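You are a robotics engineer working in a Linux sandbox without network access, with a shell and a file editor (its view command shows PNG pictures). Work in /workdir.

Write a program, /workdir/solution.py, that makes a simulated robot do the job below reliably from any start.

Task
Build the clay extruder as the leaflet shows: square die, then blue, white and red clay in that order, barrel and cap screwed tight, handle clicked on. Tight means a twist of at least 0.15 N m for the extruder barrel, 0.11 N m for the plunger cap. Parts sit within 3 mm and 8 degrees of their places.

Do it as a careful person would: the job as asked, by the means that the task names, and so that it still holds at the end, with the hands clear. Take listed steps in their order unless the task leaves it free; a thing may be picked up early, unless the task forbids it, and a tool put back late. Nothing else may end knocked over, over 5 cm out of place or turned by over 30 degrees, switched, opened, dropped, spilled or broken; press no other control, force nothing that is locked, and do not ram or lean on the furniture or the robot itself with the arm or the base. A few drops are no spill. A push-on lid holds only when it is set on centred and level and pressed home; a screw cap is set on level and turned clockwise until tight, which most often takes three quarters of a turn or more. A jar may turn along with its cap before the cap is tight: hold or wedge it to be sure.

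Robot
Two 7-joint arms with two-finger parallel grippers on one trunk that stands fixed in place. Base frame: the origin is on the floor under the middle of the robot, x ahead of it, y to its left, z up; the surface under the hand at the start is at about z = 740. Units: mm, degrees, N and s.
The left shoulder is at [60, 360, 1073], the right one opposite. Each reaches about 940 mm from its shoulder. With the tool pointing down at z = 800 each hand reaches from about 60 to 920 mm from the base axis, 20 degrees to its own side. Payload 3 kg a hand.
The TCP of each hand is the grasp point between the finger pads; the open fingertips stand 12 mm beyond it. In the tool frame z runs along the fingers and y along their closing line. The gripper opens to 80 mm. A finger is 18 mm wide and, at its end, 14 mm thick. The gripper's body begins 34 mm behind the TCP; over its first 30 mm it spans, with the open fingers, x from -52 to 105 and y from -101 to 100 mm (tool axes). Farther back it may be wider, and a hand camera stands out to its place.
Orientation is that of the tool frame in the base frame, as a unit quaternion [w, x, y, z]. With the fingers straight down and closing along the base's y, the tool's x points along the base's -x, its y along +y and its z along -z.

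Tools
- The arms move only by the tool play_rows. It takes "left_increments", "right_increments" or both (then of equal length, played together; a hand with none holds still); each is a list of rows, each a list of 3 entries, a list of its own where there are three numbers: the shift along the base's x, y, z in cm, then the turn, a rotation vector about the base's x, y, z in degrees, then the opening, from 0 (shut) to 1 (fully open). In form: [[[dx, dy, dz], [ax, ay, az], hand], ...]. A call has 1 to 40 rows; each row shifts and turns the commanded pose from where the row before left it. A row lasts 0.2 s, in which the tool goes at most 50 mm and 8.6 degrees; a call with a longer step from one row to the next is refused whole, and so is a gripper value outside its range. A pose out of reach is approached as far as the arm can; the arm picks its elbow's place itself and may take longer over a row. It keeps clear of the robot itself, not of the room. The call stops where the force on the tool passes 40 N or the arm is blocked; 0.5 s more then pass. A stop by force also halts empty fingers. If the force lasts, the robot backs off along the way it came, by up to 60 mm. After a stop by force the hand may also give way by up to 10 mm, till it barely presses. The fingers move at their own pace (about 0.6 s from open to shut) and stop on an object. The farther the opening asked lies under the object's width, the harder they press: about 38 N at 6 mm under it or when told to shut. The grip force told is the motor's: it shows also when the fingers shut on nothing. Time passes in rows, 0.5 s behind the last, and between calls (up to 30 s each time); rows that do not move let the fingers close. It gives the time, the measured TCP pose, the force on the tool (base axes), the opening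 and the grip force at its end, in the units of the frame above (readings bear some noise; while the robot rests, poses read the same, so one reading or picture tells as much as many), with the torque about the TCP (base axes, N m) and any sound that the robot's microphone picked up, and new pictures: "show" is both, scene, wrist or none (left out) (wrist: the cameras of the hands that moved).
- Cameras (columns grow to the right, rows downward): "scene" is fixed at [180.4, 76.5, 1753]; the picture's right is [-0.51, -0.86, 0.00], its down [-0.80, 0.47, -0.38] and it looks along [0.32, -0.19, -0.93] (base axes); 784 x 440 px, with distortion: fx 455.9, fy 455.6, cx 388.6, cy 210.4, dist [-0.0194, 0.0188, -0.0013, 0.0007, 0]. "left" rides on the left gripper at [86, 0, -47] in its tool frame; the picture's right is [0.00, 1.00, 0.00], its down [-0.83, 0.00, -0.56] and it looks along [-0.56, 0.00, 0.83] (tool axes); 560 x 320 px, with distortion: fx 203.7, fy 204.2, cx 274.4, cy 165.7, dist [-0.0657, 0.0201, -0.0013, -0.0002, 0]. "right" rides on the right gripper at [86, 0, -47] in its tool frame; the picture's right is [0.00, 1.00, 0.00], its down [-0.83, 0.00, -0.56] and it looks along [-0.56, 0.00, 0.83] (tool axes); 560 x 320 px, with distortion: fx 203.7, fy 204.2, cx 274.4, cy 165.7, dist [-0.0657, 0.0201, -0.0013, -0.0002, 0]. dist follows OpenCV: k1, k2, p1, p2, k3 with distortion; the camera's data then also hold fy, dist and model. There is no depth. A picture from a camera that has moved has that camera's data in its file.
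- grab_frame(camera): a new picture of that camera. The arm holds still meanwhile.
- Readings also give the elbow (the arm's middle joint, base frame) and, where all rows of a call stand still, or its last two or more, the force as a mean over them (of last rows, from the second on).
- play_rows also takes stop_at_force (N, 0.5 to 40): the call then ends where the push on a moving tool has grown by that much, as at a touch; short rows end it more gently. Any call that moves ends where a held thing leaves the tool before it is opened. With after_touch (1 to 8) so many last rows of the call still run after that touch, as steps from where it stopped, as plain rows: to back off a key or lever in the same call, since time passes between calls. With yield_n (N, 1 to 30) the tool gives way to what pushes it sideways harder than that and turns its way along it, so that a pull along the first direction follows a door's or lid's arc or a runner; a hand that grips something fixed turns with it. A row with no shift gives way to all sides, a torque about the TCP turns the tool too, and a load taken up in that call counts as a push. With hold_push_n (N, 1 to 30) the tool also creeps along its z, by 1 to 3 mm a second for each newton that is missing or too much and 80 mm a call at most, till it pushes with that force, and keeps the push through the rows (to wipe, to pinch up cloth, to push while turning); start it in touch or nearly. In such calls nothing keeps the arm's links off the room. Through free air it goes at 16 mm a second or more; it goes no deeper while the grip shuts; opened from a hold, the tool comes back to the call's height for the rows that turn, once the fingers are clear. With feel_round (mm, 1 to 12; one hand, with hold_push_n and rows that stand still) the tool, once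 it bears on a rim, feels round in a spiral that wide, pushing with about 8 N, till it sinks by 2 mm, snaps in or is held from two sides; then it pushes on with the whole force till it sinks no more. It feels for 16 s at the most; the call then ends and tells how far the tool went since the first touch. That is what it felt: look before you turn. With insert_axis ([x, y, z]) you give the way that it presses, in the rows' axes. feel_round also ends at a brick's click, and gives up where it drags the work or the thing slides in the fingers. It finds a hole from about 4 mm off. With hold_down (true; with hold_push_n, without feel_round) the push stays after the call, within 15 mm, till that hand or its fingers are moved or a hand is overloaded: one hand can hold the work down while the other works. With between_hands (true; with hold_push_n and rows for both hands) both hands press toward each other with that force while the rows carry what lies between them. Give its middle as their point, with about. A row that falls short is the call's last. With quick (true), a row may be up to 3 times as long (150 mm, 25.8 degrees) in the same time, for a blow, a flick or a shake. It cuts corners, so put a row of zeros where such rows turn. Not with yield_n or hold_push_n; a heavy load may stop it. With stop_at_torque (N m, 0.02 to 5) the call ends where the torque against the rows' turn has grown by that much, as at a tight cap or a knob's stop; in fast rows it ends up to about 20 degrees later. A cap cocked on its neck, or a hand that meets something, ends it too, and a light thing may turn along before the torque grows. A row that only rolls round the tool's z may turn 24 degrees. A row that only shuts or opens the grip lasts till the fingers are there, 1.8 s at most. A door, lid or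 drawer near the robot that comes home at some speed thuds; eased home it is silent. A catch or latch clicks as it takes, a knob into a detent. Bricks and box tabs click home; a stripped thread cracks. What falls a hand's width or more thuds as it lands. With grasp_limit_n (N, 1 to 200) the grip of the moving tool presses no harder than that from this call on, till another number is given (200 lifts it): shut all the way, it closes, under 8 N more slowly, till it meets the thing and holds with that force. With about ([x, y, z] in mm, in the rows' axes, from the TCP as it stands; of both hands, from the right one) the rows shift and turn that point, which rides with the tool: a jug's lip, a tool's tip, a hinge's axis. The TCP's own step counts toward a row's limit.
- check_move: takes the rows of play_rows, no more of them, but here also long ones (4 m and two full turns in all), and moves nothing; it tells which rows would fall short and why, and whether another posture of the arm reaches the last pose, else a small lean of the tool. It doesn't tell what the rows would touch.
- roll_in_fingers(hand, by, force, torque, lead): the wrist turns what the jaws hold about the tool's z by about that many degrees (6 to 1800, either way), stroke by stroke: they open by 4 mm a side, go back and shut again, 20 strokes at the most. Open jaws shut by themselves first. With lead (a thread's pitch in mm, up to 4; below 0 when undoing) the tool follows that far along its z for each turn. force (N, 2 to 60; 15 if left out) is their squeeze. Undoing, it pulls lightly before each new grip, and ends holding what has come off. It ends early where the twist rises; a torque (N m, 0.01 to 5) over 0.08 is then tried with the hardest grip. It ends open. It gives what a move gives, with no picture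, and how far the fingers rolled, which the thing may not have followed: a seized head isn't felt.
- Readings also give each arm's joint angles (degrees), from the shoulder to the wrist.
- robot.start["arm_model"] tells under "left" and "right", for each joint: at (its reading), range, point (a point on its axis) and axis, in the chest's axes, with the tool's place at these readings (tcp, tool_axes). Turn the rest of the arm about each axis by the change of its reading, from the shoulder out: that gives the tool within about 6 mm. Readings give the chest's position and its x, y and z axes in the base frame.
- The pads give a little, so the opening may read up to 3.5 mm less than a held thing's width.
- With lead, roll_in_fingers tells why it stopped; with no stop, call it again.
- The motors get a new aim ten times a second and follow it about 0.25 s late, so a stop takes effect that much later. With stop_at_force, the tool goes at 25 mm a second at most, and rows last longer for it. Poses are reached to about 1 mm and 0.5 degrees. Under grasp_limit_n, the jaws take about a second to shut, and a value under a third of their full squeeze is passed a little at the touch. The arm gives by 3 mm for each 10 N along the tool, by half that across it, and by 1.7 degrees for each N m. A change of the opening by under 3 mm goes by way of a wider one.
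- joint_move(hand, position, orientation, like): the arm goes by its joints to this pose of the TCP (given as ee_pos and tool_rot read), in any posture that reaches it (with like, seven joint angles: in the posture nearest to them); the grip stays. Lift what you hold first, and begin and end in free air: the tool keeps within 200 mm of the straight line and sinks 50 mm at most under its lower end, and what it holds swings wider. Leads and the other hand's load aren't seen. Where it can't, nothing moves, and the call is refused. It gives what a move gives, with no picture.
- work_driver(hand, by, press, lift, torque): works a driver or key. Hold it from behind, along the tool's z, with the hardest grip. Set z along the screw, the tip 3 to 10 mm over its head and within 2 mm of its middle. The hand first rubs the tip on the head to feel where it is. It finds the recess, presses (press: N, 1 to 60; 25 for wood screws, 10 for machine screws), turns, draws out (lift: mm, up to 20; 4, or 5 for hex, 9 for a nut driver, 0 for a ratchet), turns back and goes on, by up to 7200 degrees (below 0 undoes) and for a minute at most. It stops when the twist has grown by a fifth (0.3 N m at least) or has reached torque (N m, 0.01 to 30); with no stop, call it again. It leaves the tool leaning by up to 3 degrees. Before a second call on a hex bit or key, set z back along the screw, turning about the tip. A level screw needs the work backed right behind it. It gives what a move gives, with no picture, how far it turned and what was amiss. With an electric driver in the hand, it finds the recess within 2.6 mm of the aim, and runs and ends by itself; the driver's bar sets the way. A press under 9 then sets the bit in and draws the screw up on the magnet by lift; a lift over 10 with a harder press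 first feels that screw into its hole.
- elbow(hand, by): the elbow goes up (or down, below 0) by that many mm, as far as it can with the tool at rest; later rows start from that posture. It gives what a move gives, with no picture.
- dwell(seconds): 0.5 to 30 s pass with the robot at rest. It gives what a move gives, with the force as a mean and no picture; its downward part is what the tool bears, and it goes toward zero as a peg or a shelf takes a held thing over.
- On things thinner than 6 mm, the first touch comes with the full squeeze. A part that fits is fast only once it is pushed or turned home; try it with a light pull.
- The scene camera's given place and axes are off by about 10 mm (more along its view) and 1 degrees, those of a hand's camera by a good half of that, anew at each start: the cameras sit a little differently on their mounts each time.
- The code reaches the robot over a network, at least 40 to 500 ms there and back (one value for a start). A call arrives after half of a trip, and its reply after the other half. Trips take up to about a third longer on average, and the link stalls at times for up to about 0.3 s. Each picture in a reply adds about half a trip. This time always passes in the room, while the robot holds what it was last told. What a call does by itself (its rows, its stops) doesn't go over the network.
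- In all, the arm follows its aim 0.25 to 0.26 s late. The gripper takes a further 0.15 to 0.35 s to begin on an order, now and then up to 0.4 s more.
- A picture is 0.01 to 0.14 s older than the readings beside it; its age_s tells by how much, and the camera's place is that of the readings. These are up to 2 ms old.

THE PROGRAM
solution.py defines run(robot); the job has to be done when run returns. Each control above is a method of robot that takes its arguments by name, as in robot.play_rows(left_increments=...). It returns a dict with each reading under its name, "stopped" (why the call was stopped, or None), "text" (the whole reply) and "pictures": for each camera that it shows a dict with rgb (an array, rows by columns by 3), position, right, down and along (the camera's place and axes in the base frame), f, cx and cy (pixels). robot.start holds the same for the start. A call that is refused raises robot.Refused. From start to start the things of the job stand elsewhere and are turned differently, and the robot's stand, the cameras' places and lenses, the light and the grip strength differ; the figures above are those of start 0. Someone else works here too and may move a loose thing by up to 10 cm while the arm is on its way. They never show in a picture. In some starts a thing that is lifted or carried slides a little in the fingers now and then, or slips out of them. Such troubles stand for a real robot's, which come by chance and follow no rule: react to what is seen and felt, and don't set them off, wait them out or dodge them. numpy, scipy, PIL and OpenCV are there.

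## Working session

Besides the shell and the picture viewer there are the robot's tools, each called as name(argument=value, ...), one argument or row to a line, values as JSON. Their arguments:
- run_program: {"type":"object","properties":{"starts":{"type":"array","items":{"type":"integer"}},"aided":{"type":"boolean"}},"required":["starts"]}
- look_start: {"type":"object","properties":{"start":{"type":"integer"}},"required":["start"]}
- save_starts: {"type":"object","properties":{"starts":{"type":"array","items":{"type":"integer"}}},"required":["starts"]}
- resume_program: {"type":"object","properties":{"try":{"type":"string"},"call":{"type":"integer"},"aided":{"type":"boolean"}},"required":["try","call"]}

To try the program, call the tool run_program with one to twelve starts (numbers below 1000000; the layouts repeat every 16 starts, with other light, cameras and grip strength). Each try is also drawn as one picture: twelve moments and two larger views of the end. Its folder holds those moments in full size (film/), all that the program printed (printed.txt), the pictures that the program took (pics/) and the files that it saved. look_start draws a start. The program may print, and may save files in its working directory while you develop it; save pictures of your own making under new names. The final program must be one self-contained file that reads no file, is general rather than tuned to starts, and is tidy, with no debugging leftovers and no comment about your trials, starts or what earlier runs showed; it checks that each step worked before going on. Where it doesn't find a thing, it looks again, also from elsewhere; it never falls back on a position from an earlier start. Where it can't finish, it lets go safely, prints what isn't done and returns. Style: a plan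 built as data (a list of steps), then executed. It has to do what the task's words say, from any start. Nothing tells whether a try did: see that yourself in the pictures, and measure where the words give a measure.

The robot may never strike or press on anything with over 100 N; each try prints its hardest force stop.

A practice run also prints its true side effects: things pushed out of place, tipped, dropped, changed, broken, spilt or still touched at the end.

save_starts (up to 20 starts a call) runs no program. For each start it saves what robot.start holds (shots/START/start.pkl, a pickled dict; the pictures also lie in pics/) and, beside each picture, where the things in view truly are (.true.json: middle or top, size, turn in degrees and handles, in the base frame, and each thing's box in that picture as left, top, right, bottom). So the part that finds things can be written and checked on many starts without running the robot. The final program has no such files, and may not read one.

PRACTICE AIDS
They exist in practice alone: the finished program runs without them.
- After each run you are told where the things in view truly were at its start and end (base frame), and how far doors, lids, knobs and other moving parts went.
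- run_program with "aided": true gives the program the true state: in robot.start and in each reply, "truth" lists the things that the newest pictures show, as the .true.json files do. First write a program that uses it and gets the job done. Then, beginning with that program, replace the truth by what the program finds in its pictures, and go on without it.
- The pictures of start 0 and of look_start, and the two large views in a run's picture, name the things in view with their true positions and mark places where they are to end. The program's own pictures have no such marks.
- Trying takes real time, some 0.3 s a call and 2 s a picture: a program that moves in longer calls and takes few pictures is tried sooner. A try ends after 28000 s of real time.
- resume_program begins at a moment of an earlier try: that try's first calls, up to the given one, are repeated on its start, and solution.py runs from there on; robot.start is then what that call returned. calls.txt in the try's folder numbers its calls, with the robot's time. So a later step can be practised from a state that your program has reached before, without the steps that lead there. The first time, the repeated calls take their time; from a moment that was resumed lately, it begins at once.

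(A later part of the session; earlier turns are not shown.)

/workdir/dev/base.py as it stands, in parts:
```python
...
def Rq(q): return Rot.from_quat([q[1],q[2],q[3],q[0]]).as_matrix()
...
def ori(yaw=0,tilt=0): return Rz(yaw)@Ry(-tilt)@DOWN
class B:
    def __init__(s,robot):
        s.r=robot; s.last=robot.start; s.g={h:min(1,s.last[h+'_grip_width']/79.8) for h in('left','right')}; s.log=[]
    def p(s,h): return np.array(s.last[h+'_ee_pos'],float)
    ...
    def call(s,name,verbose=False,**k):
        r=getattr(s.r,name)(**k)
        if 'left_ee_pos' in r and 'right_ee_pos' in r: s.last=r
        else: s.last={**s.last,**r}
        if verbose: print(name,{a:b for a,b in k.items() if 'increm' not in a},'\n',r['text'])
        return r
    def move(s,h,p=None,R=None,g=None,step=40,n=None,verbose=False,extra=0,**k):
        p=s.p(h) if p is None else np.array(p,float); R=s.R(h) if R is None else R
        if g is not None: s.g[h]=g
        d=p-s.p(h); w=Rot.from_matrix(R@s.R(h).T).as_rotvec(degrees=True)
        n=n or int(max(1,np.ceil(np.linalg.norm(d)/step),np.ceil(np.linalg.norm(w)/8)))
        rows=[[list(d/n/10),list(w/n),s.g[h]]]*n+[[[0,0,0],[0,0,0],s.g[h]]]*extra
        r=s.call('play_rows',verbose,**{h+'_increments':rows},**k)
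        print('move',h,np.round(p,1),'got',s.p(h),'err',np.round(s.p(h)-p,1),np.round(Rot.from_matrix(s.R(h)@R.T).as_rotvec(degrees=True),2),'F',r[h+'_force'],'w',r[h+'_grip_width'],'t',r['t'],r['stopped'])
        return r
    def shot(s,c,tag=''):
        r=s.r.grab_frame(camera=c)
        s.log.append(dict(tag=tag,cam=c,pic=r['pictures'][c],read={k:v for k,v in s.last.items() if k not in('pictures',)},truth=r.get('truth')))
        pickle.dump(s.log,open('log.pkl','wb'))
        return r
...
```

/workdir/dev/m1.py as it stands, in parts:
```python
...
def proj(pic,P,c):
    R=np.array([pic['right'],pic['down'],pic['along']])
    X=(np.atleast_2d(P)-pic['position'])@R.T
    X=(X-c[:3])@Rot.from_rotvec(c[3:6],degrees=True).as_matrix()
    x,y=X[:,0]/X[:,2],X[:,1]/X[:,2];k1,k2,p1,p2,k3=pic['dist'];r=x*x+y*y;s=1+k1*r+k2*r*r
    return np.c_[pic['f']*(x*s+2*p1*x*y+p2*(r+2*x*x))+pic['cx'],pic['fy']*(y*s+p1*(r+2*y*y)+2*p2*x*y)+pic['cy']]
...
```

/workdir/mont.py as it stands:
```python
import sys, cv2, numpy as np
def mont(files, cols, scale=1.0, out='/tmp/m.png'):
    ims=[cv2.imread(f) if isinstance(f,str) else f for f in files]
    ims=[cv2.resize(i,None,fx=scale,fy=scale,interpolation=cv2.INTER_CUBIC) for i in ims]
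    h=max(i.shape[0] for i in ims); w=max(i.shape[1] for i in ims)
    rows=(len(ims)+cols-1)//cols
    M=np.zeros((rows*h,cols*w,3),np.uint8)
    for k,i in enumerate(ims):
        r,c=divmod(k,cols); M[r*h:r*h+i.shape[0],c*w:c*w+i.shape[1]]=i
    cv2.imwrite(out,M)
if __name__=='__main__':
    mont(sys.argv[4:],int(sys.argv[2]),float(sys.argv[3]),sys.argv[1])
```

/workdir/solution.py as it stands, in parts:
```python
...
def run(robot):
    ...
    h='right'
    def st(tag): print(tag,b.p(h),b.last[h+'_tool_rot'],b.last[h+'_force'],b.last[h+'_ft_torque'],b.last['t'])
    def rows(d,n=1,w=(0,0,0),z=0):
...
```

run_program(
  starts=[0],
  aided=true,
)

```text
start 0: the program ran to its end; ended at 93 s after 64 calls; force stops 0; side effects: none; picture: runs/003_start0/film.png
truly, at the start (base frame, mm): square die middle [506.0, 205.0, 761.0], turned -90.0 degrees; clay slug middle [552.0, 22.0, 750.0], turned -46.0 degrees; clay slug middle [671.0, -256.0, 750.0], turned -151.0 degrees; clay slug middle [395.0, -43.0, 750.0], turned -132.0 degrees; extruder barrel middle [586.0, 119.0, 802.0], turned -90.0 degrees; plunger cap middle [612.0, -238.0, 781.0], turned -78.0 degrees; tee handle middle [416.0, -228.0, 750.0], turned -84.0 degrees; small tile middle [525.0, -300.0, 743.0], turned -90.0 degrees; die board middle [546.0, 149.0, 755.0], turned -90.0 degrees; triangle die middle [506.0, 148.0, 761.0], turned -90.0 degrees; round die middle [506.0, 91.0, 761.0], turned -90.0 degrees; leaf rod middle [525.0, 288.0, 763.0], turned -103.0 degrees; leaf rod middle [600.0, 347.0, 763.0], turned -91.0 degrees; leaf rod middle [525.0, 347.0, 763.0], turned -80.0 degrees; filler rod middle [605.0, 406.0, 763.0], turned -90.0 degrees; filler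 rod middle [525.0, 406.0, 763.0], turned -97.0 degrees
truly, at the end (base frame, mm): square die middle [506.0, 205.0, 761.0], turned -90.0 degrees; clay slug middle [552.0, 22.0, 750.0], turned -46.0 degrees; clay slug middle [671.0, -256.0, 750.0], turned -151.0 degrees; clay slug middle [395.0, -43.0, 750.0], turned -132.0 degrees; extruder barrel middle [586.0, 119.0, 802.0], turned -90.0 degrees; plunger cap middle [612.0, -238.0, 781.0], turned -78.0 degrees; tee handle middle [416.0, -228.0, 750.0], turned -84.0 degrees; triangle die middle [506.0, 148.0, 761.0], turned -90.0 degrees; round die middle [506.0, 91.0, 761.0], turned -90.0 degrees; die board middle [546.0, 149.0, 755.0], turned -90.0 degrees; leaf rod middle [525.0, 288.0, 763.0], turned -103.0 degrees; leaf rod middle [525.0, 347.0, 763.0], turned -80.0 degrees; leaf rod middle [600.0, 347.0, 763.0], turned -91.0 degrees; filler rod middle [525.0, 406.0, 763.0], turned -97.0 degrees; filler rod middle [605.0, 406.0, 763.0], turned -90.0 degrees; clay work tile middle [565.0, 405.0, 743.0], turned -90.0 degrees
-80, 0, 0] (0, 0, 0) z0 [550.2 -92.6 884.5] [0.001, -0.207, 0.978, 0.0] [-0.1, 0.0, 0.5] [0.01, -0.01, 0.02] 44.9
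move right [560. -80. 880.] got [559.2 -79.5 880.6] err [-0.8  0.5  0.6] [-0.11  0.    0.11] F [-0.1, -0.8, -0.2] w 79.9 t 46.2 None
move right [560. -80. 880.] got [560.  -80.1 879.6] err [ 0.  -0.1 -0.4] [-0.11  0.    0.11] F [0.1, 0.3, 0.2] w 79.9 t 47.1 None
move right [560. -80. 880.] got [560.2 -80.1 880.8] err [ 0.2 -0.1  0.8] [0.   0.   0.11] F [1.0, -0.3, -0.8] w 79.9 t 48.2 None
move right [584.2 -80.  845. ] got [584.1 -80.1 845.3] err [-0.1 -0.1  0.3] [ 0.11  0.23 -0.23] F [-0.3, 0.3, -0.2] w 79.9 t 49.4 None
move right [600.6 -80.  845. ] got [600.7 -80.6 844.9] err [ 0.1 -0.6 -0.1] [ 0.11  0.18 -0.02] F [0.0, 0.4, 0.4] w 79.9 t 51.2 None
move right [560.  -42.2 845. ] got [560.4 -42.6 845.1] err [ 0.4 -0.4  0.1] [0.37 0.09 0.07] F [-0.6, -0.3, 0.4] w 79.9 t 54.6 None
move right [560.  -70.8 845. ] got [559.  -68.9 844.5] err [-1.   1.9 -0.5] [-0.02 -0.09  0.07] F [0.1, 0.1, 0.3] w 79.9 t 56.5 None
move right [535.8 -80.  845. ] got [536.7 -80.  845. ] err [0.9 0.  0. ] [-0.   -0.11 -0.11] F [-0.3, -0.7, -0.4] w 79.9 t 59.9 None
move right [517.9 -80.  845. ] got [518.2 -80.9 845.2] err [ 0.3 -0.9  0.2] [ 0.05  0.04 -0.22] F [-0.6, 0.3, -1.2] w 79.9 t 61.8 None
move right [560. -80. 900.] got [559.9 -79.4 898.8] err [-0.1  0.6 -1.2] [-0.24 -0.27 -0.16] F [0.2, -0.1, -0.1] w 79.9 t 66.1 None
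move right [ 572.1 -101.   845. ] got [571.7 -99.5 845.1] err [-0.4  1.5  0.1] [-0.07 -0.36  0.25] F [-0.5, 0.0, -0.3] w 79.9 t 69.8 None
move right [ 580.3 -115.1  845. ] got [ 579.2 -115.2  844.1] err [-1.1 -0.1 -0.9] [ 0.1  -0.29  0.14] F [-0.6, 0.0, 0.4] w 79.9 t 71.7 None
move right [ 500. -200. 1000.] got [ 500.1 -200.3 1001.5] err [ 0.1 -0.3  1.5] [-0.11  0.   -0.23] F [0.1, -0.3, 0.1] w 79.9 t 74.5 None
move left [520. 130. 950.] got [521.1 128.5 951.1] err [ 1.1 -1.5  1.1] [0.   0.   0.11] F [0.7, 0.4, -0.2] w 79.8 t 77.2 None
move right [520. -40. 985.] got [520.2 -40.4 985.5] err [ 0.2 -0.4  0.5] [-0.18 -0.17  0.19] F [-0.6, -0.1, 0.8] w 79.9 t 80.5 None
move left [520. 130. 950.] got [519.5 130.3 949.5] err [-0.5  0.3 -0.5] [0.08 0.24 0.08] F [-0.2, -0.7, -0.2] w 79.8 t 84.7 None
move left [520. 130. 950.] got [520.8 130.8 949.1] err [ 0.8  0.8 -0.9] [ 0.34 -0.11 -0.11] F [-0.3, 0.6, 0.8] w 0.0 t 88.9 None
move left [520. 130. 950.] got [519.3 129.6 951. ] err [-0.7 -0.4  1. ] [ 0.16 -0.16 -0.32] F [0.3, 0.0, -1.0] w 0.0 t 92.7 None
```

```bash
cd /workdir; d=$(ls -d runs/* | tail -1); head -42 $d/printed.txt | cut -c1-170; python3 - $d <<'E'
import pickle,cv2,sys
from mont import mont
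L=pickle.load(open(sys.argv[1]+'/log.pkl','rb'))
ims=[l['pic']['rgb'][::-1,::-1,::-1] for l in L if l['tag']=='hand']
mont(ims,2,1.6,'/tmp/a.png')
E
```

```text
move left [ 520.  330. 1080.] got [ 518.6  330.5 1079.8] err [-1.4  0.5 -0.2] [-0.23 -0.11  0.  ] F [-0.5, 0.2, -1.3] w 79.8 t 1.9 None
move right [552. -95. 900.] got [551.1 -96.5 900.7] err [-0.9 -1.5  0.7] [-0.11  0.11  0.  ] F [0.5, -0.2, -0.1] w 79.9 t 4.0 None
dwell [551.2 -96.6 900.4] [0.0, 0.0, 1.0, 0.0] [0.0, 0.2, 0.0] [0.01, 0.03, -0.01] 5.7
dwell [551.1 -96.6 900.3] [0.0, 0.0, 1.0, 0.0] [0.3, -0.2, 0.1] [0.03, -0.03, 0.02] 7.4
rows [0, 0, 0] (0, 0, 0) z0 [551.2 -96.6 900.3] [0.0, 0.0, 1.0, 0.0] [-1.0, -0.3, 0.3] [-0.01, -0.01, -0.01] 8.3
rows [0, 0, 0] (0, 0, 0) z0 [551.2 -96.6 900.4] [0.0, 0.0, 1.0, 0.0] [0.1, -0.7, 0.2] [0.01, 0.01, 0.02] 9.2
rows [0.3, 0, 0] (0, 0, 0) z0 [551.2 -96.6 900.4] [0.0, 0.0, 1.0, 0.0] [-0.1, 0.1, -0.2] [0.0, 0.01, -0.01] 10.2
rows [0.3, 0, 0] (0, 0, 0) z0 [551.9 -95.9 900.6] [0.0, 0.0, 1.0, 0.0] [-0.4, 0.4, 0.0] [0.03, 0.0, -0.04] 11.1
rows [0.3, 0, 0] (0, 0, 0) z0 [551.9 -95.9 900.6] [0.0, 0.0, 1.0, 0.0] [0.4, -0.2, -1.2] [0.02, 0.03, 0.0] 12.0
rows [0.3, 0, 0] (0, 0, 0) z0 [552.5 -95.5 900.4] [0.0, 0.0, 1.0, 0.0] [0.3, 0.0, -0.5] [0.02, -0.01, -0.01] 12.9
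rows [-1, 0, 0] (0, 0, 0) z0 [551.2 -95.9 900.5] [0.0, 0.0, 1.0, 0.0] [0.2, -0.3, 0.0] [-0.02, 0.01, 0.01] 13.8
rows [-1, 0, 0] (0, 0, 0) z0 [551.2 -95.9 900.5] [0.0, 0.0, 1.0, 0.0] [0.4, -0.9, -1.3] [-0.01, -0.02, -0.03] 14.8
rows [-1, 0, 0] (0, 0, 0) z0 [549.9 -96.3 900.7] [0.0, 0.0, 1.0, 0.0] [0.3, 0.3, -0.3] [0.04, 0.0, -0.01] 15.7
rows [0, 1, 0] (0, 0, 0) z0 [549.3 -94.3 900.5] [0.0, 0.0, 1.0, 0.0] [0.5, 0.4, 0.3] [-0.03, 0.0, 0.03] 16.6
rows [0, 1, 0] (0, 0, 0) z0 [549.6 -92.4 901. ] [0.0, 0.0, 1.0, 0.0] [0.9, 0.0, -0.1] [0.01, 0.0, -0.04] 17.6
rows [0, 1, 0] (0, 0, 0) z0 [550.  -91.8 901. ] [0.0, 0.0, 1.0, 0.0] [-0.7, 0.1, -0.6] [0.01, 0.01, -0.02] 18.5
rows [0, 0, -5] (0, 0, 0) z0 [549.9 -91.6 896.3] [0.0, 0.0, 1.0, 0.0] [-0.4, -0.6, 0.5] [0.03, 0.01, 0.01] 19.4
rows [0, 0, -5] (0, 0, 0) z0 [550.  -91.8 890.6] [0.0, 0.0, 1.0, 0.0] [0.3, 0.2, 0.2] [0.01, -0.01, -0.01] 20.3
rows [0, 0, -5] (0, 0, 0) z0 [549.4 -92.6 885.5] [0.0, -0.001, 1.0, 0.0] [-0.1, -0.5, 0.6] [-0.02, -0.01, -0.02] 21.3
rows [0, 0, 0] (0, 0, 8) z0 [549.3 -92.3 885.7] [0.0, -0.071, 0.997, 0.0] [-1.0, -0.5, -0.9] [0.0, 0.01, -0.04] 22.2
rows [0, 0, 0] (0, 0, 8) z0 [549.9 -91.9 885.9] [0.0, -0.141, 0.99, 0.0] [-0.9, -0.4, -0.1] [0.0, 0.0, 0.02] 23.1
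rows [0, 0, 0] (0, 0, 8) z0 [549.5 -92.  885.4] [0.0, -0.209, 0.978, 0.0] [-0.1, -0.1, -0.9] [0.0, 0.02, 0.02] 24.0
rows [0, 0, -20] (0, 0, 0) z0 [549.8 -92.3 867. ] [0.0, -0.207, 0.978, 0.0] [-0.7, 0.3, -0.2] [0.01, 0.05, -0.04] 26.7
rows [0, 0, 20] (0, 0, 0) z0 [549.1 -91.6 885.8] [0.0, -0.207, 0.978, 0.0] [0.5, 0.0, 0.5] [0.0, 0.04, 0.04] 29.5
rows [0, 0, -20] (0, 0, 0) z3 [549.8 -91.5 866. ] [0.0, -0.207, 0.978, 0.0] [-0.2, -0.5, -0.6] [-0.02, 0.0, -0.01] 32.8
rows [0, 0, 20] (0, 0, 0) z3 [549.6 -92.  885.1] [0.0, -0.207, 0.978, 0.0] [0.7, -0.3, 0.2] [-0.02, 0.02, -0.01] 36.1
rows [80, 0, 0] (0, 0, 0) z0 [628.5 -93.4 886.6] [-0.002, -0.207, 0.978, 0.0] [-0.3, 0.4, 0.0] [-0.04, -0.02, 0.02] 37.2
rows [0, 0, 0] (0, 0, 0) z0 [628.4 -93.5 886.5] [0.0, -0.207, 0.978, 0.0] [-0.2, 0.7, 0.0] [0.0, 0.01, -0.04] 38.2
rows [-80, 0, 0] (0, 0, 0) z0 [549.2 -93.9 885. ] [0.002, -0.207, 0.978, -0.001] [1.5, -0.6, 0.8] [0.04, 0.03, 0.01] 39.3
rows [0, 0, 0] (0, 0, 0) z0 [549.2 -93.9 885.4] [0.0, -0.207, 0.978, 0.0] [0.1, 0.4, 0.0] [0.01, 0.02, 0.02] 40.2
rows [80, 0, 0] (0, 0, 0) z0 [629.7 -92.6 884.8] [-0.001, -0.207, 0.978, 0.0] [-0.4, -0.5, -0.3] [0.02, 0.01, -0.02] 42.5
rows [-80, 0, 0] (0, 0, 0) z0 [550.2 -92.6 884.5] [0.001, -0.207, 0.978, 0.0] [-0.1, 0.0, 0.5] [0.01, -0.01, 0.02] 44.9
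move right [560. -80. 880.] got [559.2 -79.5 880.6] err [-0.8  0.5  0.6] [-0.11  0.    0.11] F [-0.1, -0.8, -0.2] w 79.9 t 46.2 None
move right [560. -80. 880.] got [560.  -80.1 879.6] err [ 0.  -0.1 -0.4] [-0.11  0.    0.11] F [0.1, 0.3, 0.2] w 79.9 t 47.1 None
move right [560. -80. 880.] got [560.2 -80.1 880.8] err [ 0.2 -0.1  0.8] [0.   0.   0.11] F [1.0, -0.3, -0.8] w 79.9 t 48.2 None
move right [584.2 -80.  845. ] got [584.1 -80.1 845.3] err [-0.1 -0.1  0.3] [ 0.11  0.23 -0.23] F [-0.3, 0.3, -0.2] w 79.9 t 49.4 None
move right [600.6 -80.  845. ] got [600.7 -80.6 844.9] err [ 0.1 -0.6 -0.1] [ 0.11  0.18 -0.02] F [0.0, 0.4, 0.4] w 79.9 t 51.2 None
move right [560.  -42.2 845. ] got [560.4 -42.6 845.1] err [ 0.4 -0.4  0.1] [0.37 0.09 0.07] F [-0.6, -0.3, 0.4] w 79.9 t 54.6 None
move right [560.  -70.8 845. ] got [559.  -68.9 844.5] err [-1.   1.9 -0.5] [-0.02 -0.09  0.07] F [0.1, 0.1, 0.3] w 79.9 t 56.5 None
move right [535.8 -80.  845. ] got [536.7 -80.  845. ] err [0.9 0.  0. ] [-0.   -0.11 -0.11] F [-0.3, -0.7, -0.4] w 79.9 t 59.9 None
move right [517.9 -80.  845. ] got [518.2 -80.9 845.2] err [ 0.3 -0.9  0.2] [ 0.05  0.04 -0.22] F [-0.6, 0.3, -1.2] w 79.9 t 61.8 None
move right [560. -80. 900.] got [559.9 -79.4 898.8] err [-0.1  0.6 -1.2] [-0.24 -0.27 -0.16] F [0.2, -0.1, -0.1] w 79.9 t 66.1 None
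```

View /tmp/a.png

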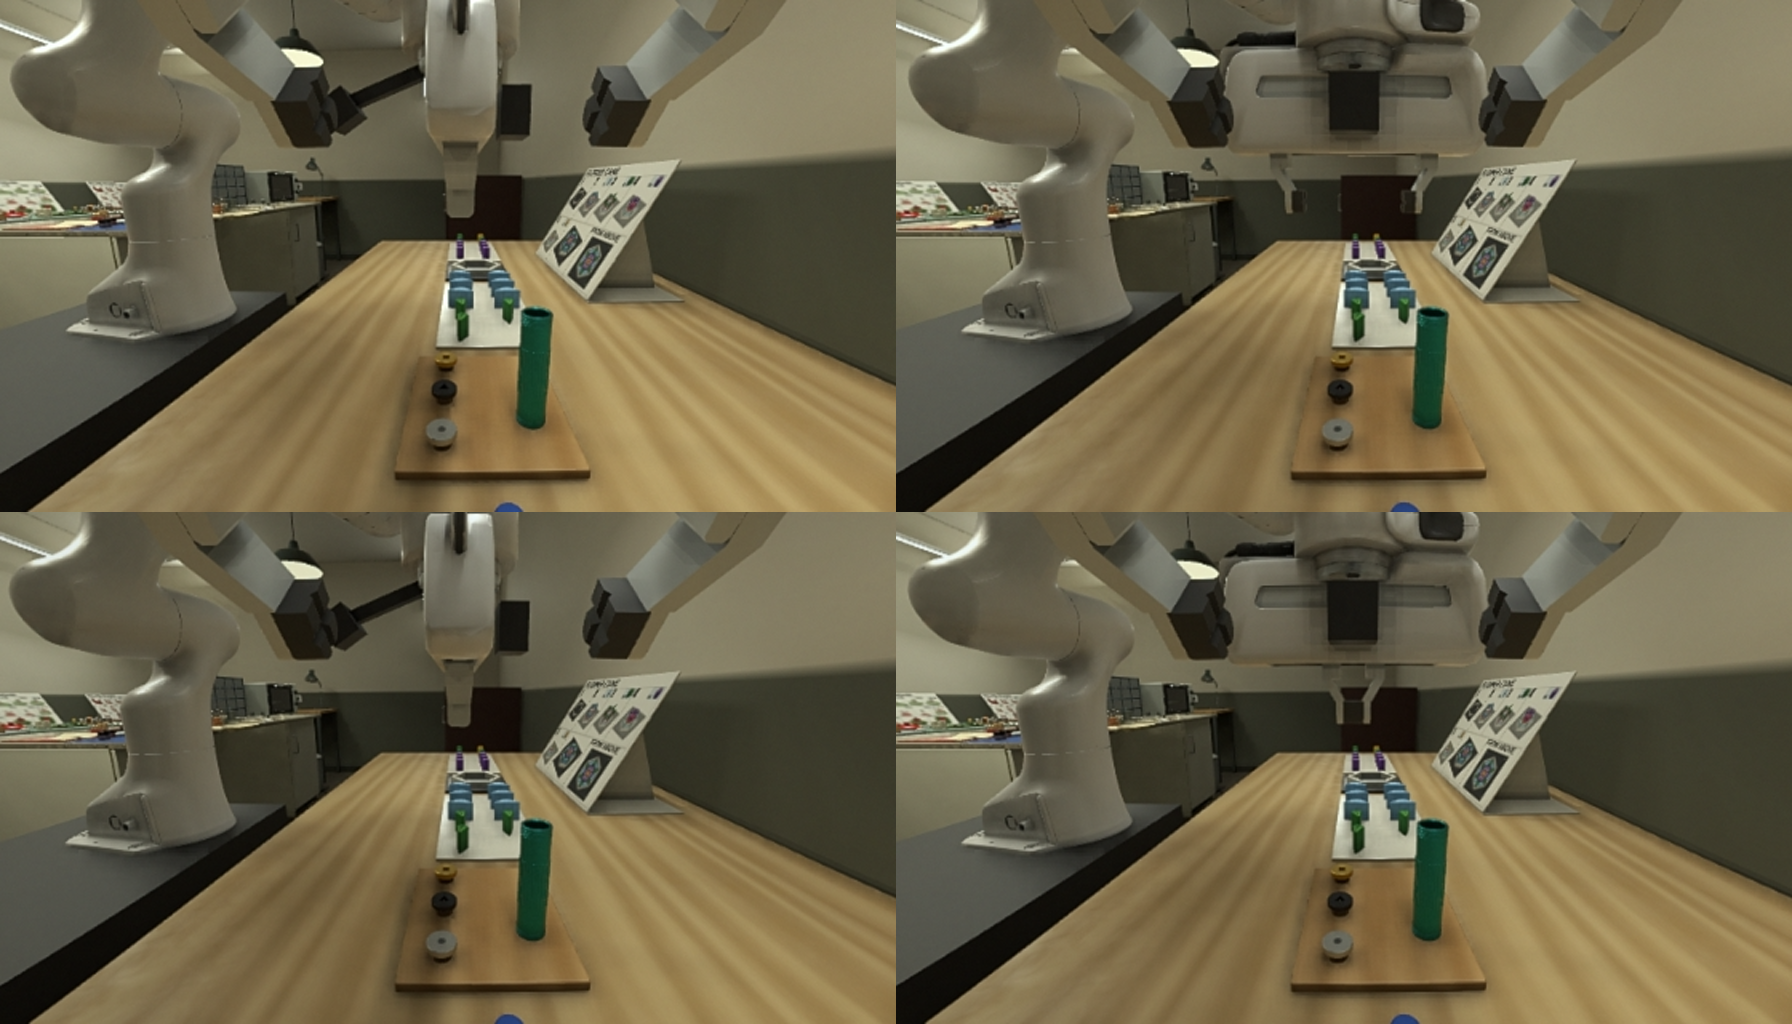

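```bash
cd /workdir
cat > dev/m2.py <<'E'
import pickle,cv2,numpy as np,sys
sys.path.insert(0,'dev'); from base import *
L=[l for l in pickle.load(open('runs/003_start0/log.pkl','rb')) if l['tag']=='hand']
def proj(pic,P,c=np.array([0.37,0.25,-0.22,-0.09,0.53,-0.15])):
    R=np.array([pic['right'],pic['down'],pic['along']])
    X=(np.atleast_2d(P)-pic['position'])@R.T
    X=(X-c[:3])@Rot.from_rotvec(c[3:6],degrees=True).as_matrix()
    x,y=X[:,0]/X[:,2],X[:,1]/X[:,2];k1,k2,p1,p2,k3=pic['dist'];r=x*x+y*y;s=1+k1*r+k2*r*r
    return np.c_[pic['f']*(x*s+2*p1*x*y+p2*(r+2*x*x))+pic['cx'],pic['fy']*(y*s+p1*(r+2*y*y)+2*p2*x*y)+pic['cy']]
out=[]
for l,ax in ((L[2],0),(L[1],1),(L[3],1)):
    R=Rq(l['read']['left_tool_rot']);p=np.array(l['read']['left_ee_pos'])
    S=3;u,v=np.meshgrid(np.arange(-120*S,120*S)/S,np.arange(-120*S,30*S)/S)
    T=np.zeros(u.shape+(3,));T[...,ax]=u;T[...,2]=v
    px=proj(l['pic'],T.reshape(-1,3)@R.T+p).reshape(u.shape+(2,)).astype('f4')
    im=cv2.remap(l['pic']['rgb'][:,:,::-1],px[...,0],px[...,1],cv2.INTER_CUBIC)
    im=np.clip(im*1.5,0,255).astype('u1')
    for k in range(-120,121,20):
        im[::4,min((k+120)*S,im.shape[1]-1)]=(0,0,255); cv2.putText(im,str(k),((k+120)*S,440),0,.4,(0,255,255))
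        if k<30: im[(k+120)*S,::4]=(0,0,255); cv2.putText(im,str(k),(0,(k+120)*S),0,.4,(0,255,255))
    out.append(im)
cv2.imwrite('/tmp/a.png',np.hstack(out[:2]))
E
python3 dev/m2.py
```

```text
(no output)
```

View /tmp/a.png

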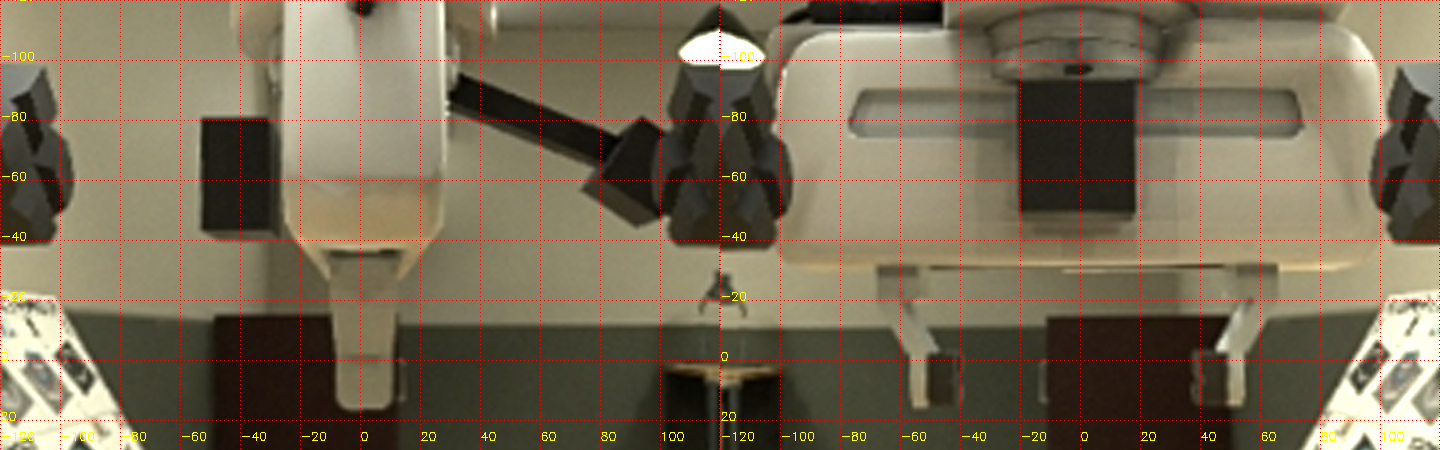

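```bash
cd /workdir
cat > dev/m3.py <<'E'
import pickle,cv2,numpy as np,sys
sys.path.insert(0,'.')
from mont import mont
L=[l for l in pickle.load(open('runs/003_start0/log.pkl','rb')) if l['tag']=='stand']
def proj(pic,P,c=np.array([0.37,0.25,-0.22,-0.09,0.53,-0.15])):
    R=np.array([pic['right'],pic['down'],pic['along']])
    X=(np.atleast_2d(P)-pic['position'])@R.T
    X=(X-c[:3])@cv2.Rodrigues(np.radians(c[3:6]))[0]
    x,y=X[:,0]/X[:,2],X[:,1]/X[:,2];k1,k2,p1,p2,k3=pic['dist'];r=x*x+y*y;s=1+k1*r+k2*r*r
    return np.c_[pic['f']*(x*s+2*p1*x*y+p2*(r+2*x*x))+pic['cx'],pic['fy']*(y*s+p1*(r+2*y*y)+2*p2*x*y)+pic['cy']]
out=[]
for l in L:
    u=proj(l['pic'],[560,-80,775])[0].astype(int)
    out.append(cv2.getRectSubPix(l['pic']['rgb'][:,:,::-1].copy(),(120,120),(float(u[0]),float(u[1]))))
mont(out,4,3.6,'/tmp/a.png')
E
python3 dev/m3.py
```

```text
(no output)
```

View /tmp/a.png

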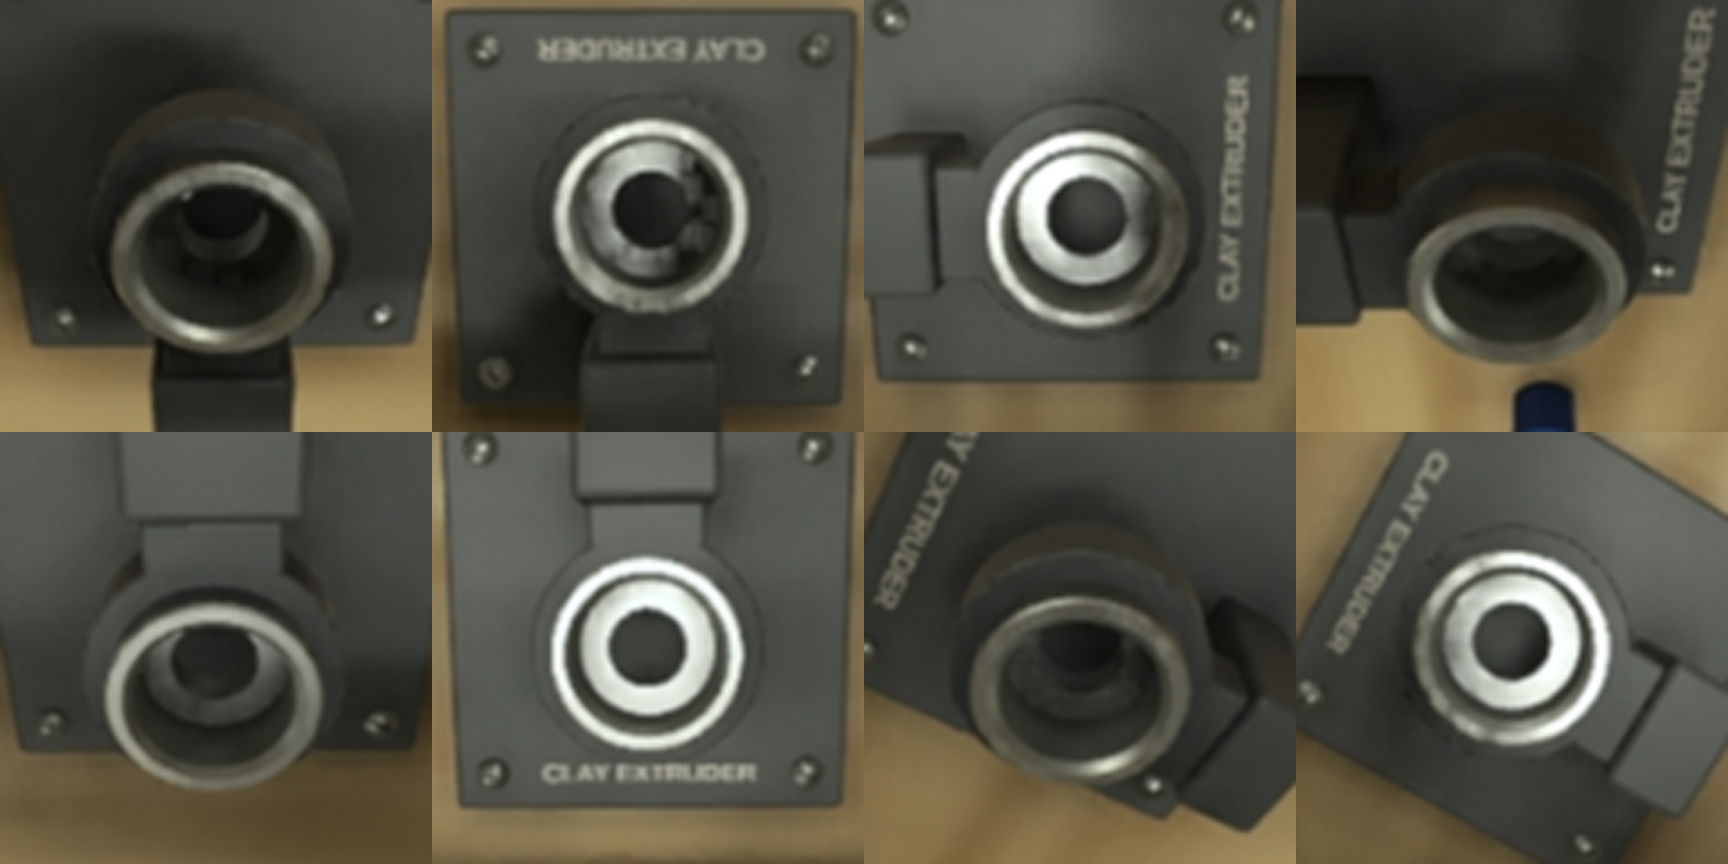

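```bash
cd /workdir; cat > dev/m4.py <<'E'
import pickle,cv2,numpy as np,sys
from scipy.optimize import least_squares
from scipy.ndimage import map_coordinates
sys.path.insert(0,'.')
from mont import mont
L=[l for f in ('runs/002_start0','runs/003_start0') for l in pickle.load(open(f+'/log.pkl','rb')) if l['tag'].startswith('stand')]
def proj(pic,P,c):
    R=np.array([pic['right'],pic['down'],pic['along']])
    X=(np.atleast_2d(P)-pic['position'])@R.T
    X=(X-c[:3])@cv2.Rodrigues(np.radians(c[3:6]))[0]
    x,y=X[:,0]/X[:,2],X[:,1]/X[:,2];k1,k2,p1,p2,k3=pic['dist'];r=x*x+y*y;s=1+k1*r+k2*r*r
    return np.c_[pic['f']*(1+c[6]/100)*(x*s+2*p1*x*y+p2*(r+2*x*x))+pic['cx']+c[7],pic['fy']*(1+c[6]/100)*(y*s+p1*(r+2*y*y)+2*p2*x*y)+pic['cy']+c[8]]
labs=[cv2.GaussianBlur(cv2.cvtColor(l['pic']['rgb'].astype('f4')/255,cv2.COLOR_RGB2Lab),(0,0),.6) for l in L]
names='x y yaw z0 off hx hy th zr ro ri zl rh rl'.split()
def model(x,i,eye):
    X,Y,yaw,z0,off,hx,hy,th,zr,ro,ri,zl,rh,rl=x
    P=[];T=[];K=[]
    c,s=np.cos(np.radians(yaw)),np.sin(np.radians(yaw));R=np.array([[c,-s,0],[s,c,0],[0,0,1]]);O=np.array([X,Y,0])
    e=(eye-O)@R
    for n,h,w in (((1,0),hx,hy),((-1,0),hx,hy),((0,1),hy,hx),((0,-1),hy,hx)):
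        n=np.array([*n,0.]);t=np.array([-n[1],n[0],0])
        near=(e-[5,0,0])@n>50
        for k in np.linspace(-.9,.9,20):
            P.append(np.array([off,0,z0 if near else z0+th])+n*h+t*k*w);T.append(t);K.append(0 if near else 1)
    for k,(r,z) in enumerate(((ro,zr),(ri,zr),(rh,zl),(rl,zl))):
        for a in np.radians(np.arange(0,360,10)):
            P.append([r*np.cos(a),r*np.sin(a),z]);T.append([-np.sin(a),np.cos(a),0]);K.append(2+k)
    return np.array(P)@R.T+O,np.array(T)@R.T,np.array(K)
x=np.array([558.8,-80,0,740,5,50,50,6,790.7,17.5,13.5,775,7.5,13]);c=np.array([0.37,0.25,-0.22,-0.09,0.53,-0.15,0,0,0])
eye=[l['pic']['position'] for l in L]
for it,rad in enumerate((4,3,2,1.5,1.5)):
    M=[]
    for i,l in enumerate(L):
        P,T,K=model(x,i,eye[i]);u=proj(l['pic'],P,c);t=proj(l['pic'],P+.1*T,c)-u;t/=np.linalg.norm(t,axis=1)[:,None]
        n=np.c_[-t[:,1],t[:,0]]; 
        out=proj(l['pic'],P+.1*np.c_[T[:,1],-T[:,0],T[:,2]],c)-u; n*=np.sign((n*out).sum(1))[:,None]
        s=np.arange(-rad-.5,rad+.51,.25);q=u[:,None]+s[None,:,None]*n[:,None]
        pr=np.stack([map_coordinates(labs[i][...,k],[q[...,1],q[...,0]],order=3,mode='nearest') for k in range(3)],-1)
        g=(pr[:,4:]-pr[:,:-4]);s=s[2:-2]
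        G=np.where((K<2)[:,None],g[...,0]+g[...,2],g[...,0]*np.where((K==2)|(K==5),-1,1)[:,None])
        j=G.argmax(1);ok=(j>0)&(j<len(s)-1)&(G.max(1)>4)&(u>4).all(1)&(u<[556,316]).all(1)
        top=np.hypot(*(eye[i][:2]-x[:2]))<.3*(eye[i][2]-x[8]); ok&=(K<4)|top
        j=j.clip(1,len(s)-2);a,b,d=(G[np.arange(len(j)),j+k] for k in(-1,0,1));ds=s[j]+.25*.5*(a-d)/(a-2*b+d-1e-9)
        M.append((ok,u+n*ds[:,None],n))
    def f(v):
        r=[]
        for i,l in enumerate(L):
            ok,m,n=M[i];r.append(((proj(l['pic'],model(v[9:],i,eye[i])[0],v[:9])-m)*n).sum(1)[ok])
        return np.r_[np.concatenate(r),v[6:9]*float(sys.argv[1])]
    s=least_squares(f,np.r_[c,x],loss='cauchy',f_scale=.4);c,x=s.x[:9],s.x[9:]
print(c.round(2),dict(zip(names,x.round(2).tolist())),np.median(abs(s.fun))*1.48)
print('sd',np.sqrt(np.diag(np.linalg.inv(s.jac.T@s.jac))).round(2)*.3)
for i,l in enumerate(L):
    ok,m,n=M[i]
    def g(v): return ((proj(l['pic'],model(x,i,eye[i])[0]+[v[0],v[1],v[2]],c)-m)*n).sum(1)[ok]
    t=least_squares(g,[0,0,0.],loss='cauchy',f_scale=.4);print(i,t.x.round(2),ok.sum(),round(np.median(abs(t.fun))*1.48,2))
E
python3 dev/m4.py 100; python3 dev/m4.py 0.01 | head -2
```

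```text
[ 0.16  2.06 -4.03 -0.04  0.53 -0.05  0.45 -0.   -0.  ] {'x': 559.29, 'y': -79.71, 'yaw': 0.2, 'z0': 740.95, 'off': 4.98, 'hx': 49.6, 'hy': 49.59, 'th': 5.45, 'zr': 795.94, 'ro': 17.45, 'ri': 14.84, 'zl': 781.23, 'rh': 7.79, 'rl': 13.47} 0.25588200800992217
sd [0.042 0.063 0.153 0.021 0.015 0.024 0.126 0.003 0.003 0.015 0.012 0.033
 0.147 0.024 0.045 0.042 0.204 0.06  0.018 0.015 0.183 0.021 0.033]
0 [-0.25 -0.29  0.59] 145 0.17
1 [-0.3   0.03  0.24] 132 0.14
2 [-0.15 -0.06  0.15] 117 0.14
3 [-0.04  0.06 -0.26] 105 0.19
4 [-0.25 -0.15  0.34] 127 0.1
5 [ 0.07  0.01 -0.11] 122 0.2
6 [-0.06  0.02  0.01] 182 0.16
7 [0.05 0.14 0.07] 129 0.18
8 [-0.01 -0.04 -0.13] 184 0.11
9 [-0.2   0.12  0.14] 198 0.17
10 [ 0.18  0.27 -0.24] 88 0.19
11 [-0.06  0.09 -0.11] 137 0.22
12 [ 0.26 -0.   -0.16] 218 0.16
13 [0.31 0.07 0.13] 106 0.12
14 [-0.01 -0.17  0.3 ] 216 0.16
[ 0.06  2.06 -4.08  0.05  0.   -0.02  0.46 -2.07 -0.35] {'x': 559.29, 'y': -79.71, 'yaw': 0.1, 'z0': 740.96, 'off': 5.0, 'hx': 49.64, 'hy': 49.6, 'th': 5.45, 'zr': 795.97, 'ro': 17.45, 'ri': 14.84, 'zl': 781.38, 'rh': 7.79, 'rl': 13.46} 0.25603528467379627
sd [0.045 0.072 0.207 0.078 0.081 0.024 0.147 0.312 0.315 0.015 0.012 0.036
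```

```bash
cd /workdir
cat >> dev/base.py <<'E'
    def fine(s,h,p,R=None,tol=.35):
        R=s.R(h) if R is None else R
        for i in range(7):
            d=np.array(p)-s.p(h)
            if i and np.hypot(*d[:2])<tol and abs(d[2])<.7: break
            w=Rot.from_matrix(R@s.R(h).T).as_rotvec(degrees=True)
            n=int(max(1,np.ceil(np.linalg.norm(d)/15),np.ceil(np.linalg.norm(w)/8)))
            s.call('play_rows',**{h+'_increments':[[list(d/n/10*(.8 if i else 1)),list(w/n*(.8 if i else 1)),s.g[h]]]*n})
        print('fine',i,np.round(s.p(h)-p,1))
    def rep(s,h,tag,r):
        print(tag,s.p(h),r[h+'_tool_rot'],'F',r[h+'_force'],'T',r[h+'_ft_torque'],'w',r[h+'_grip_width'],r[h+'_gripper_force'],r['stopped'],{k:v for k,v in r.items() if not k.startswith(('left_','right_','chest','text','truth','pictures','stopped'))})
    def grip(s,h,g,**k):
        s.g[h]=g; r=s.call('play_rows',**{h+'_increments':[[[0,0,0],[0,0,0],g]]*3},**k); s.rep(h,'grip',r); return r
    def rel(s,h,d,n=1,w=(0,0,0),**k):
        r=s.call('play_rows',**{h+'_increments':[[list(np.array(d)/10/n),list(np.array(w)/n),s.g[h]]]*n},**k); s.rep(h,f'rel {d} {w} {k}',r); return r
    def tr(s,c,name,tag=''):
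        r=s.shot(c,tag or name)
        print('  TRUTH',[(t['name'],t['centre'],t['yaw'],t['tilt']) for t in r['truth'] if name in t['name']])
E
cat > dev/e3.py <<'E'
def run(robot):
    b=B(robot); C=np.array([559.3,-79.7]); h='left'
    b.move('right',[480,-350,1000],ori())
    b.move(h,[506,205,900],ori(90),g=.6); b.fine(h,[506,205,790],ori(90)); b.tr(h,'square')
    b.fine(h,[506,205,772],ori(90)); b.grip(h,0); b.tr(h,'square')
    b.move(h,[506,205,900]); b.tr(h,'square')
    b.move(h,[500,-80,900],ori(0)); b.fine(h,[*C,816],ori(0)); b.tr(h,'square')
    b.rel(h,[0,0,-12],12,stop_at_force=3); b.tr(h,'square')
    b.rel(h,[0,0,1]); b.grip(h,.5); b.tr(h,'square')
    b.move(h,[C[0]+70,C[1],860]); b.tr(h,'square')
    b.move(h,[C[0]+70,C[1],920]); b.move(h,[586,119,920],ori(0),g=.6); b.tr(h,'barrel')
    b.fine(h,[586,119,875],ori(0)); b.fine(h,[586,119,840],ori(0)); b.grip(h,0); b.tr(h,'barrel')
    b.rel(h,[0,0,30],10); b.rel(h,[0,0,50],4); b.tr(h,'barrel')
    b.move(h,[*C,920],ori(60)); b.fine(h,[*C,892],ori(60)); b.tr(h,'barrel')
    b.rel(h,[0,0,-20],20,stop_at_force=4); b.tr(h,'barrel')
    b.rel(h,[0,0,0],5,hold_push_n=6)
    for i in range(8):
        r=b.rel(h,[0,0,0],6,(0,0,-30),hold_push_n=6,stop_at_torque=.2)
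        if r['stopped']: break
    b.tr(h,'barrel')
    print(r['text'])
E
cat dev/base.py dev/e3.py > solution.py
```

```text
(no output)
```

run_program(
  starts=[0],
  aided=true,
)

```text
start 0: the program ran to its end; ended at 83 s after 66 calls; force stops 0; side effects: extruder barrel is still touched; picture: runs/004_start0/film.png
truly, at the start (base frame, mm): square die middle [506.0, 205.0, 761.0], turned -90.0 degrees; clay slug middle [552.0, 22.0, 750.0], turned -46.0 degrees; clay slug middle [671.0, -256.0, 750.0], turned -151.0 degrees; clay slug middle [395.0, -43.0, 750.0], turned -132.0 degrees; extruder barrel middle [586.0, 119.0, 802.0], turned -90.0 degrees; plunger cap middle [612.0, -238.0, 781.0], turned -78.0 degrees; tee handle middle [416.0, -228.0, 750.0], turned -84.0 degrees; small tile middle [525.0, -300.0, 743.0], turned -90.0 degrees; die board middle [546.0, 149.0, 755.0], turned -90.0 degrees; triangle die middle [506.0, 148.0, 761.0], turned -90.0 degrees; round die middle [506.0, 91.0, 761.0], turned -90.0 degrees; leaf rod middle [525.0, 288.0, 763.0], turned -103.0 degrees; leaf rod middle [600.0, 347.0, 763.0], turned -91.0 degrees; leaf rod middle [525.0, 347.0, 763.0], turned -80.0 degrees; filler rod middle [605.0, 406.0, 763.0], turned -90.0 degrees; filler rod middle [525.0, 406.0, 763.0], turned -97.0 degrees
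truly, at the end (base frame, mm): clay slug middle [552.0, 22.0, 750.0], turned -46.0 degrees; clay slug middle [671.0, -256.0, 750.0], turned -151.0 degrees; clay slug middle [395.0, -43.0, 750.0], turned -132.0 degrees; extruder barrel middle [560.0, -80.0, 844.0], turned 90.0 degrees; plunger cap middle [612.0, -238.0, 781.0], turned -78.0 degrees; tee handle middle [416.0, -228.0, 750.0], turned -84.0 degrees; round die middle [506.0, 92.0, 761.0], turned -90.0 degrees; small tile middle [525.0, -300.0, 743.0], turned -90.0 degrees; triangle die middle [506.0, 149.0, 761.0], turned -90.0 degrees; die board middle [546.0, 149.0, 755.0], turned -90.0 degrees; leaflet middle [885.0, -185.0, 873.0], turned -86.0 degrees; leaf rod middle [525.0, 288.0, 763.0], turned -103.0 degrees
79.6 882.6] [0.0, 0.0, 1.0, -0.001] F [0.7, -0.9, 6.1] T [0.08, 0.07, 0.01] w 25.6 37.8 None {'t': 71.5, "left joints allow a turn about the tool's z of": [280.0, -100.0]}
rel [0, 0, 0] (0, 0, -30) {'hold_push_n': 6, 'stop_at_torque': 0.2} [560.  -79.7 882.5] [0.001, 0.26, 0.966, -0.001] F [1.9, -0.4, 4.7] T [0.07, 0.07, 0.01] w 25.6 38.1 None {'t': 73.4, "left joints allow a turn about the tool's z of": [250.0, -130.0]}
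rel [0, 0, 0] (0, 0, -30) {'hold_push_n': 6, 'stop_at_torque': 0.2} [560.  -79.8 882.4] [0.0, 0.501, 0.866, -0.001] F [0.8, 0.0, 5.8] T [0.08, 0.15, 0.0] w 25.6 37.8 None {'t': 75.3, "left joints allow a turn about the tool's z of": [220.0, -160.0]}
rel [0, 0, 0] (0, 0, -30) {'hold_push_n': 6, 'stop_at_torque': 0.2} [559.9 -80.  882.4] [0.001, 0.707, 0.707, -0.001] F [1.8, -0.3, 4.5] T [0.02, 0.12, 0.02] w 25.6 37.7 None {'t': 77.2, "left joints allow a turn about the tool's z of": [190.0, -190.0]}
rel [0, 0, 0] (0, 0, -30) {'hold_push_n': 6, 'stop_at_torque': 0.2} [559.8 -80.  882.2] [0.0, 0.865, 0.502, -0.001] F [1.4, -0.2, 5.0] T [0.04, 0.07, -0.03] w 25.6 38.1 None {'t': 79.2, "left joints allow a turn about the tool's z of": [160.0, -220.0]}
rel [0, 0, 0] (0, 0, -30) {'hold_push_n': 6, 'stop_at_torque': 0.2} [559.7 -79.9 882.1] [0.0, 0.966, 0.257, -0.001] F [1.0, -1.9, 4.1] T [0.04, 0.05, 0.0] w 25.6 38.1 None {'t': 81.1, "left joints allow a turn about the tool's z of": [130.0, -250.0]}
rel [0, 0, 0] (0, 0, -30) {'hold_push_n': 6, 'stop_at_torque': 0.2} [559.8 -79.9 882. ] [-0.001, 1.0, 0.001, -0.001] F [-2.0, 0.8, 5.4] T [0.02, 0.03, 0.0] w 25.6 38.4 None {'t': 83.0, "left joints allow a turn about the tool's z of": [100.0, -280.0]}
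  TRUTH [('extruder barrel', [560.0, -80.0, 844.0], 90.0, 0)]
t: 83.0
left_ee_pos: [559.8, -79.9, 882.0]
left_tool_rot: [-0.001, 1.0, 0.001, -0.001]
left_force: [-2.0, 0.8, 5.4]
left_ft_torque: [0.02, 0.03, 0.0]
left_grip_width: 25.6
left_gripper_force: 38.4
left_joint angles: [4.9, 42.6, 42.7, 98.3, -34.9, 53.4, -118.1]
left_elbow: [312.2, 283.3, 1264.9]
right_ee_pos: [481.0, -350.0, 1001.3]
right_tool_rot: [0.0, 0.0, 1.0, 0.0]
right_force: [0.8, 0.0, 0.4]
right_ft_torque: [0.0, 0.0, -0.02]
right_grip_width: 79.9
right_gripper_force: 0.2
right_joint angles: [3.2, -16.4, -1.9, 147.6, -0.7, 48.7, 1.8]
right_elbow: [49.6, -364.9, 1396.6]
left joints allow a turn about the tool's z of: [100.0, -280.0]
chest position: [-0.2, 0.1, 1073.1]
chest axes: [[1.0, 0.0, 0.0001], [0.0, 1.0, 0.0], [-0.0001, 0.0, 1.0]]
```

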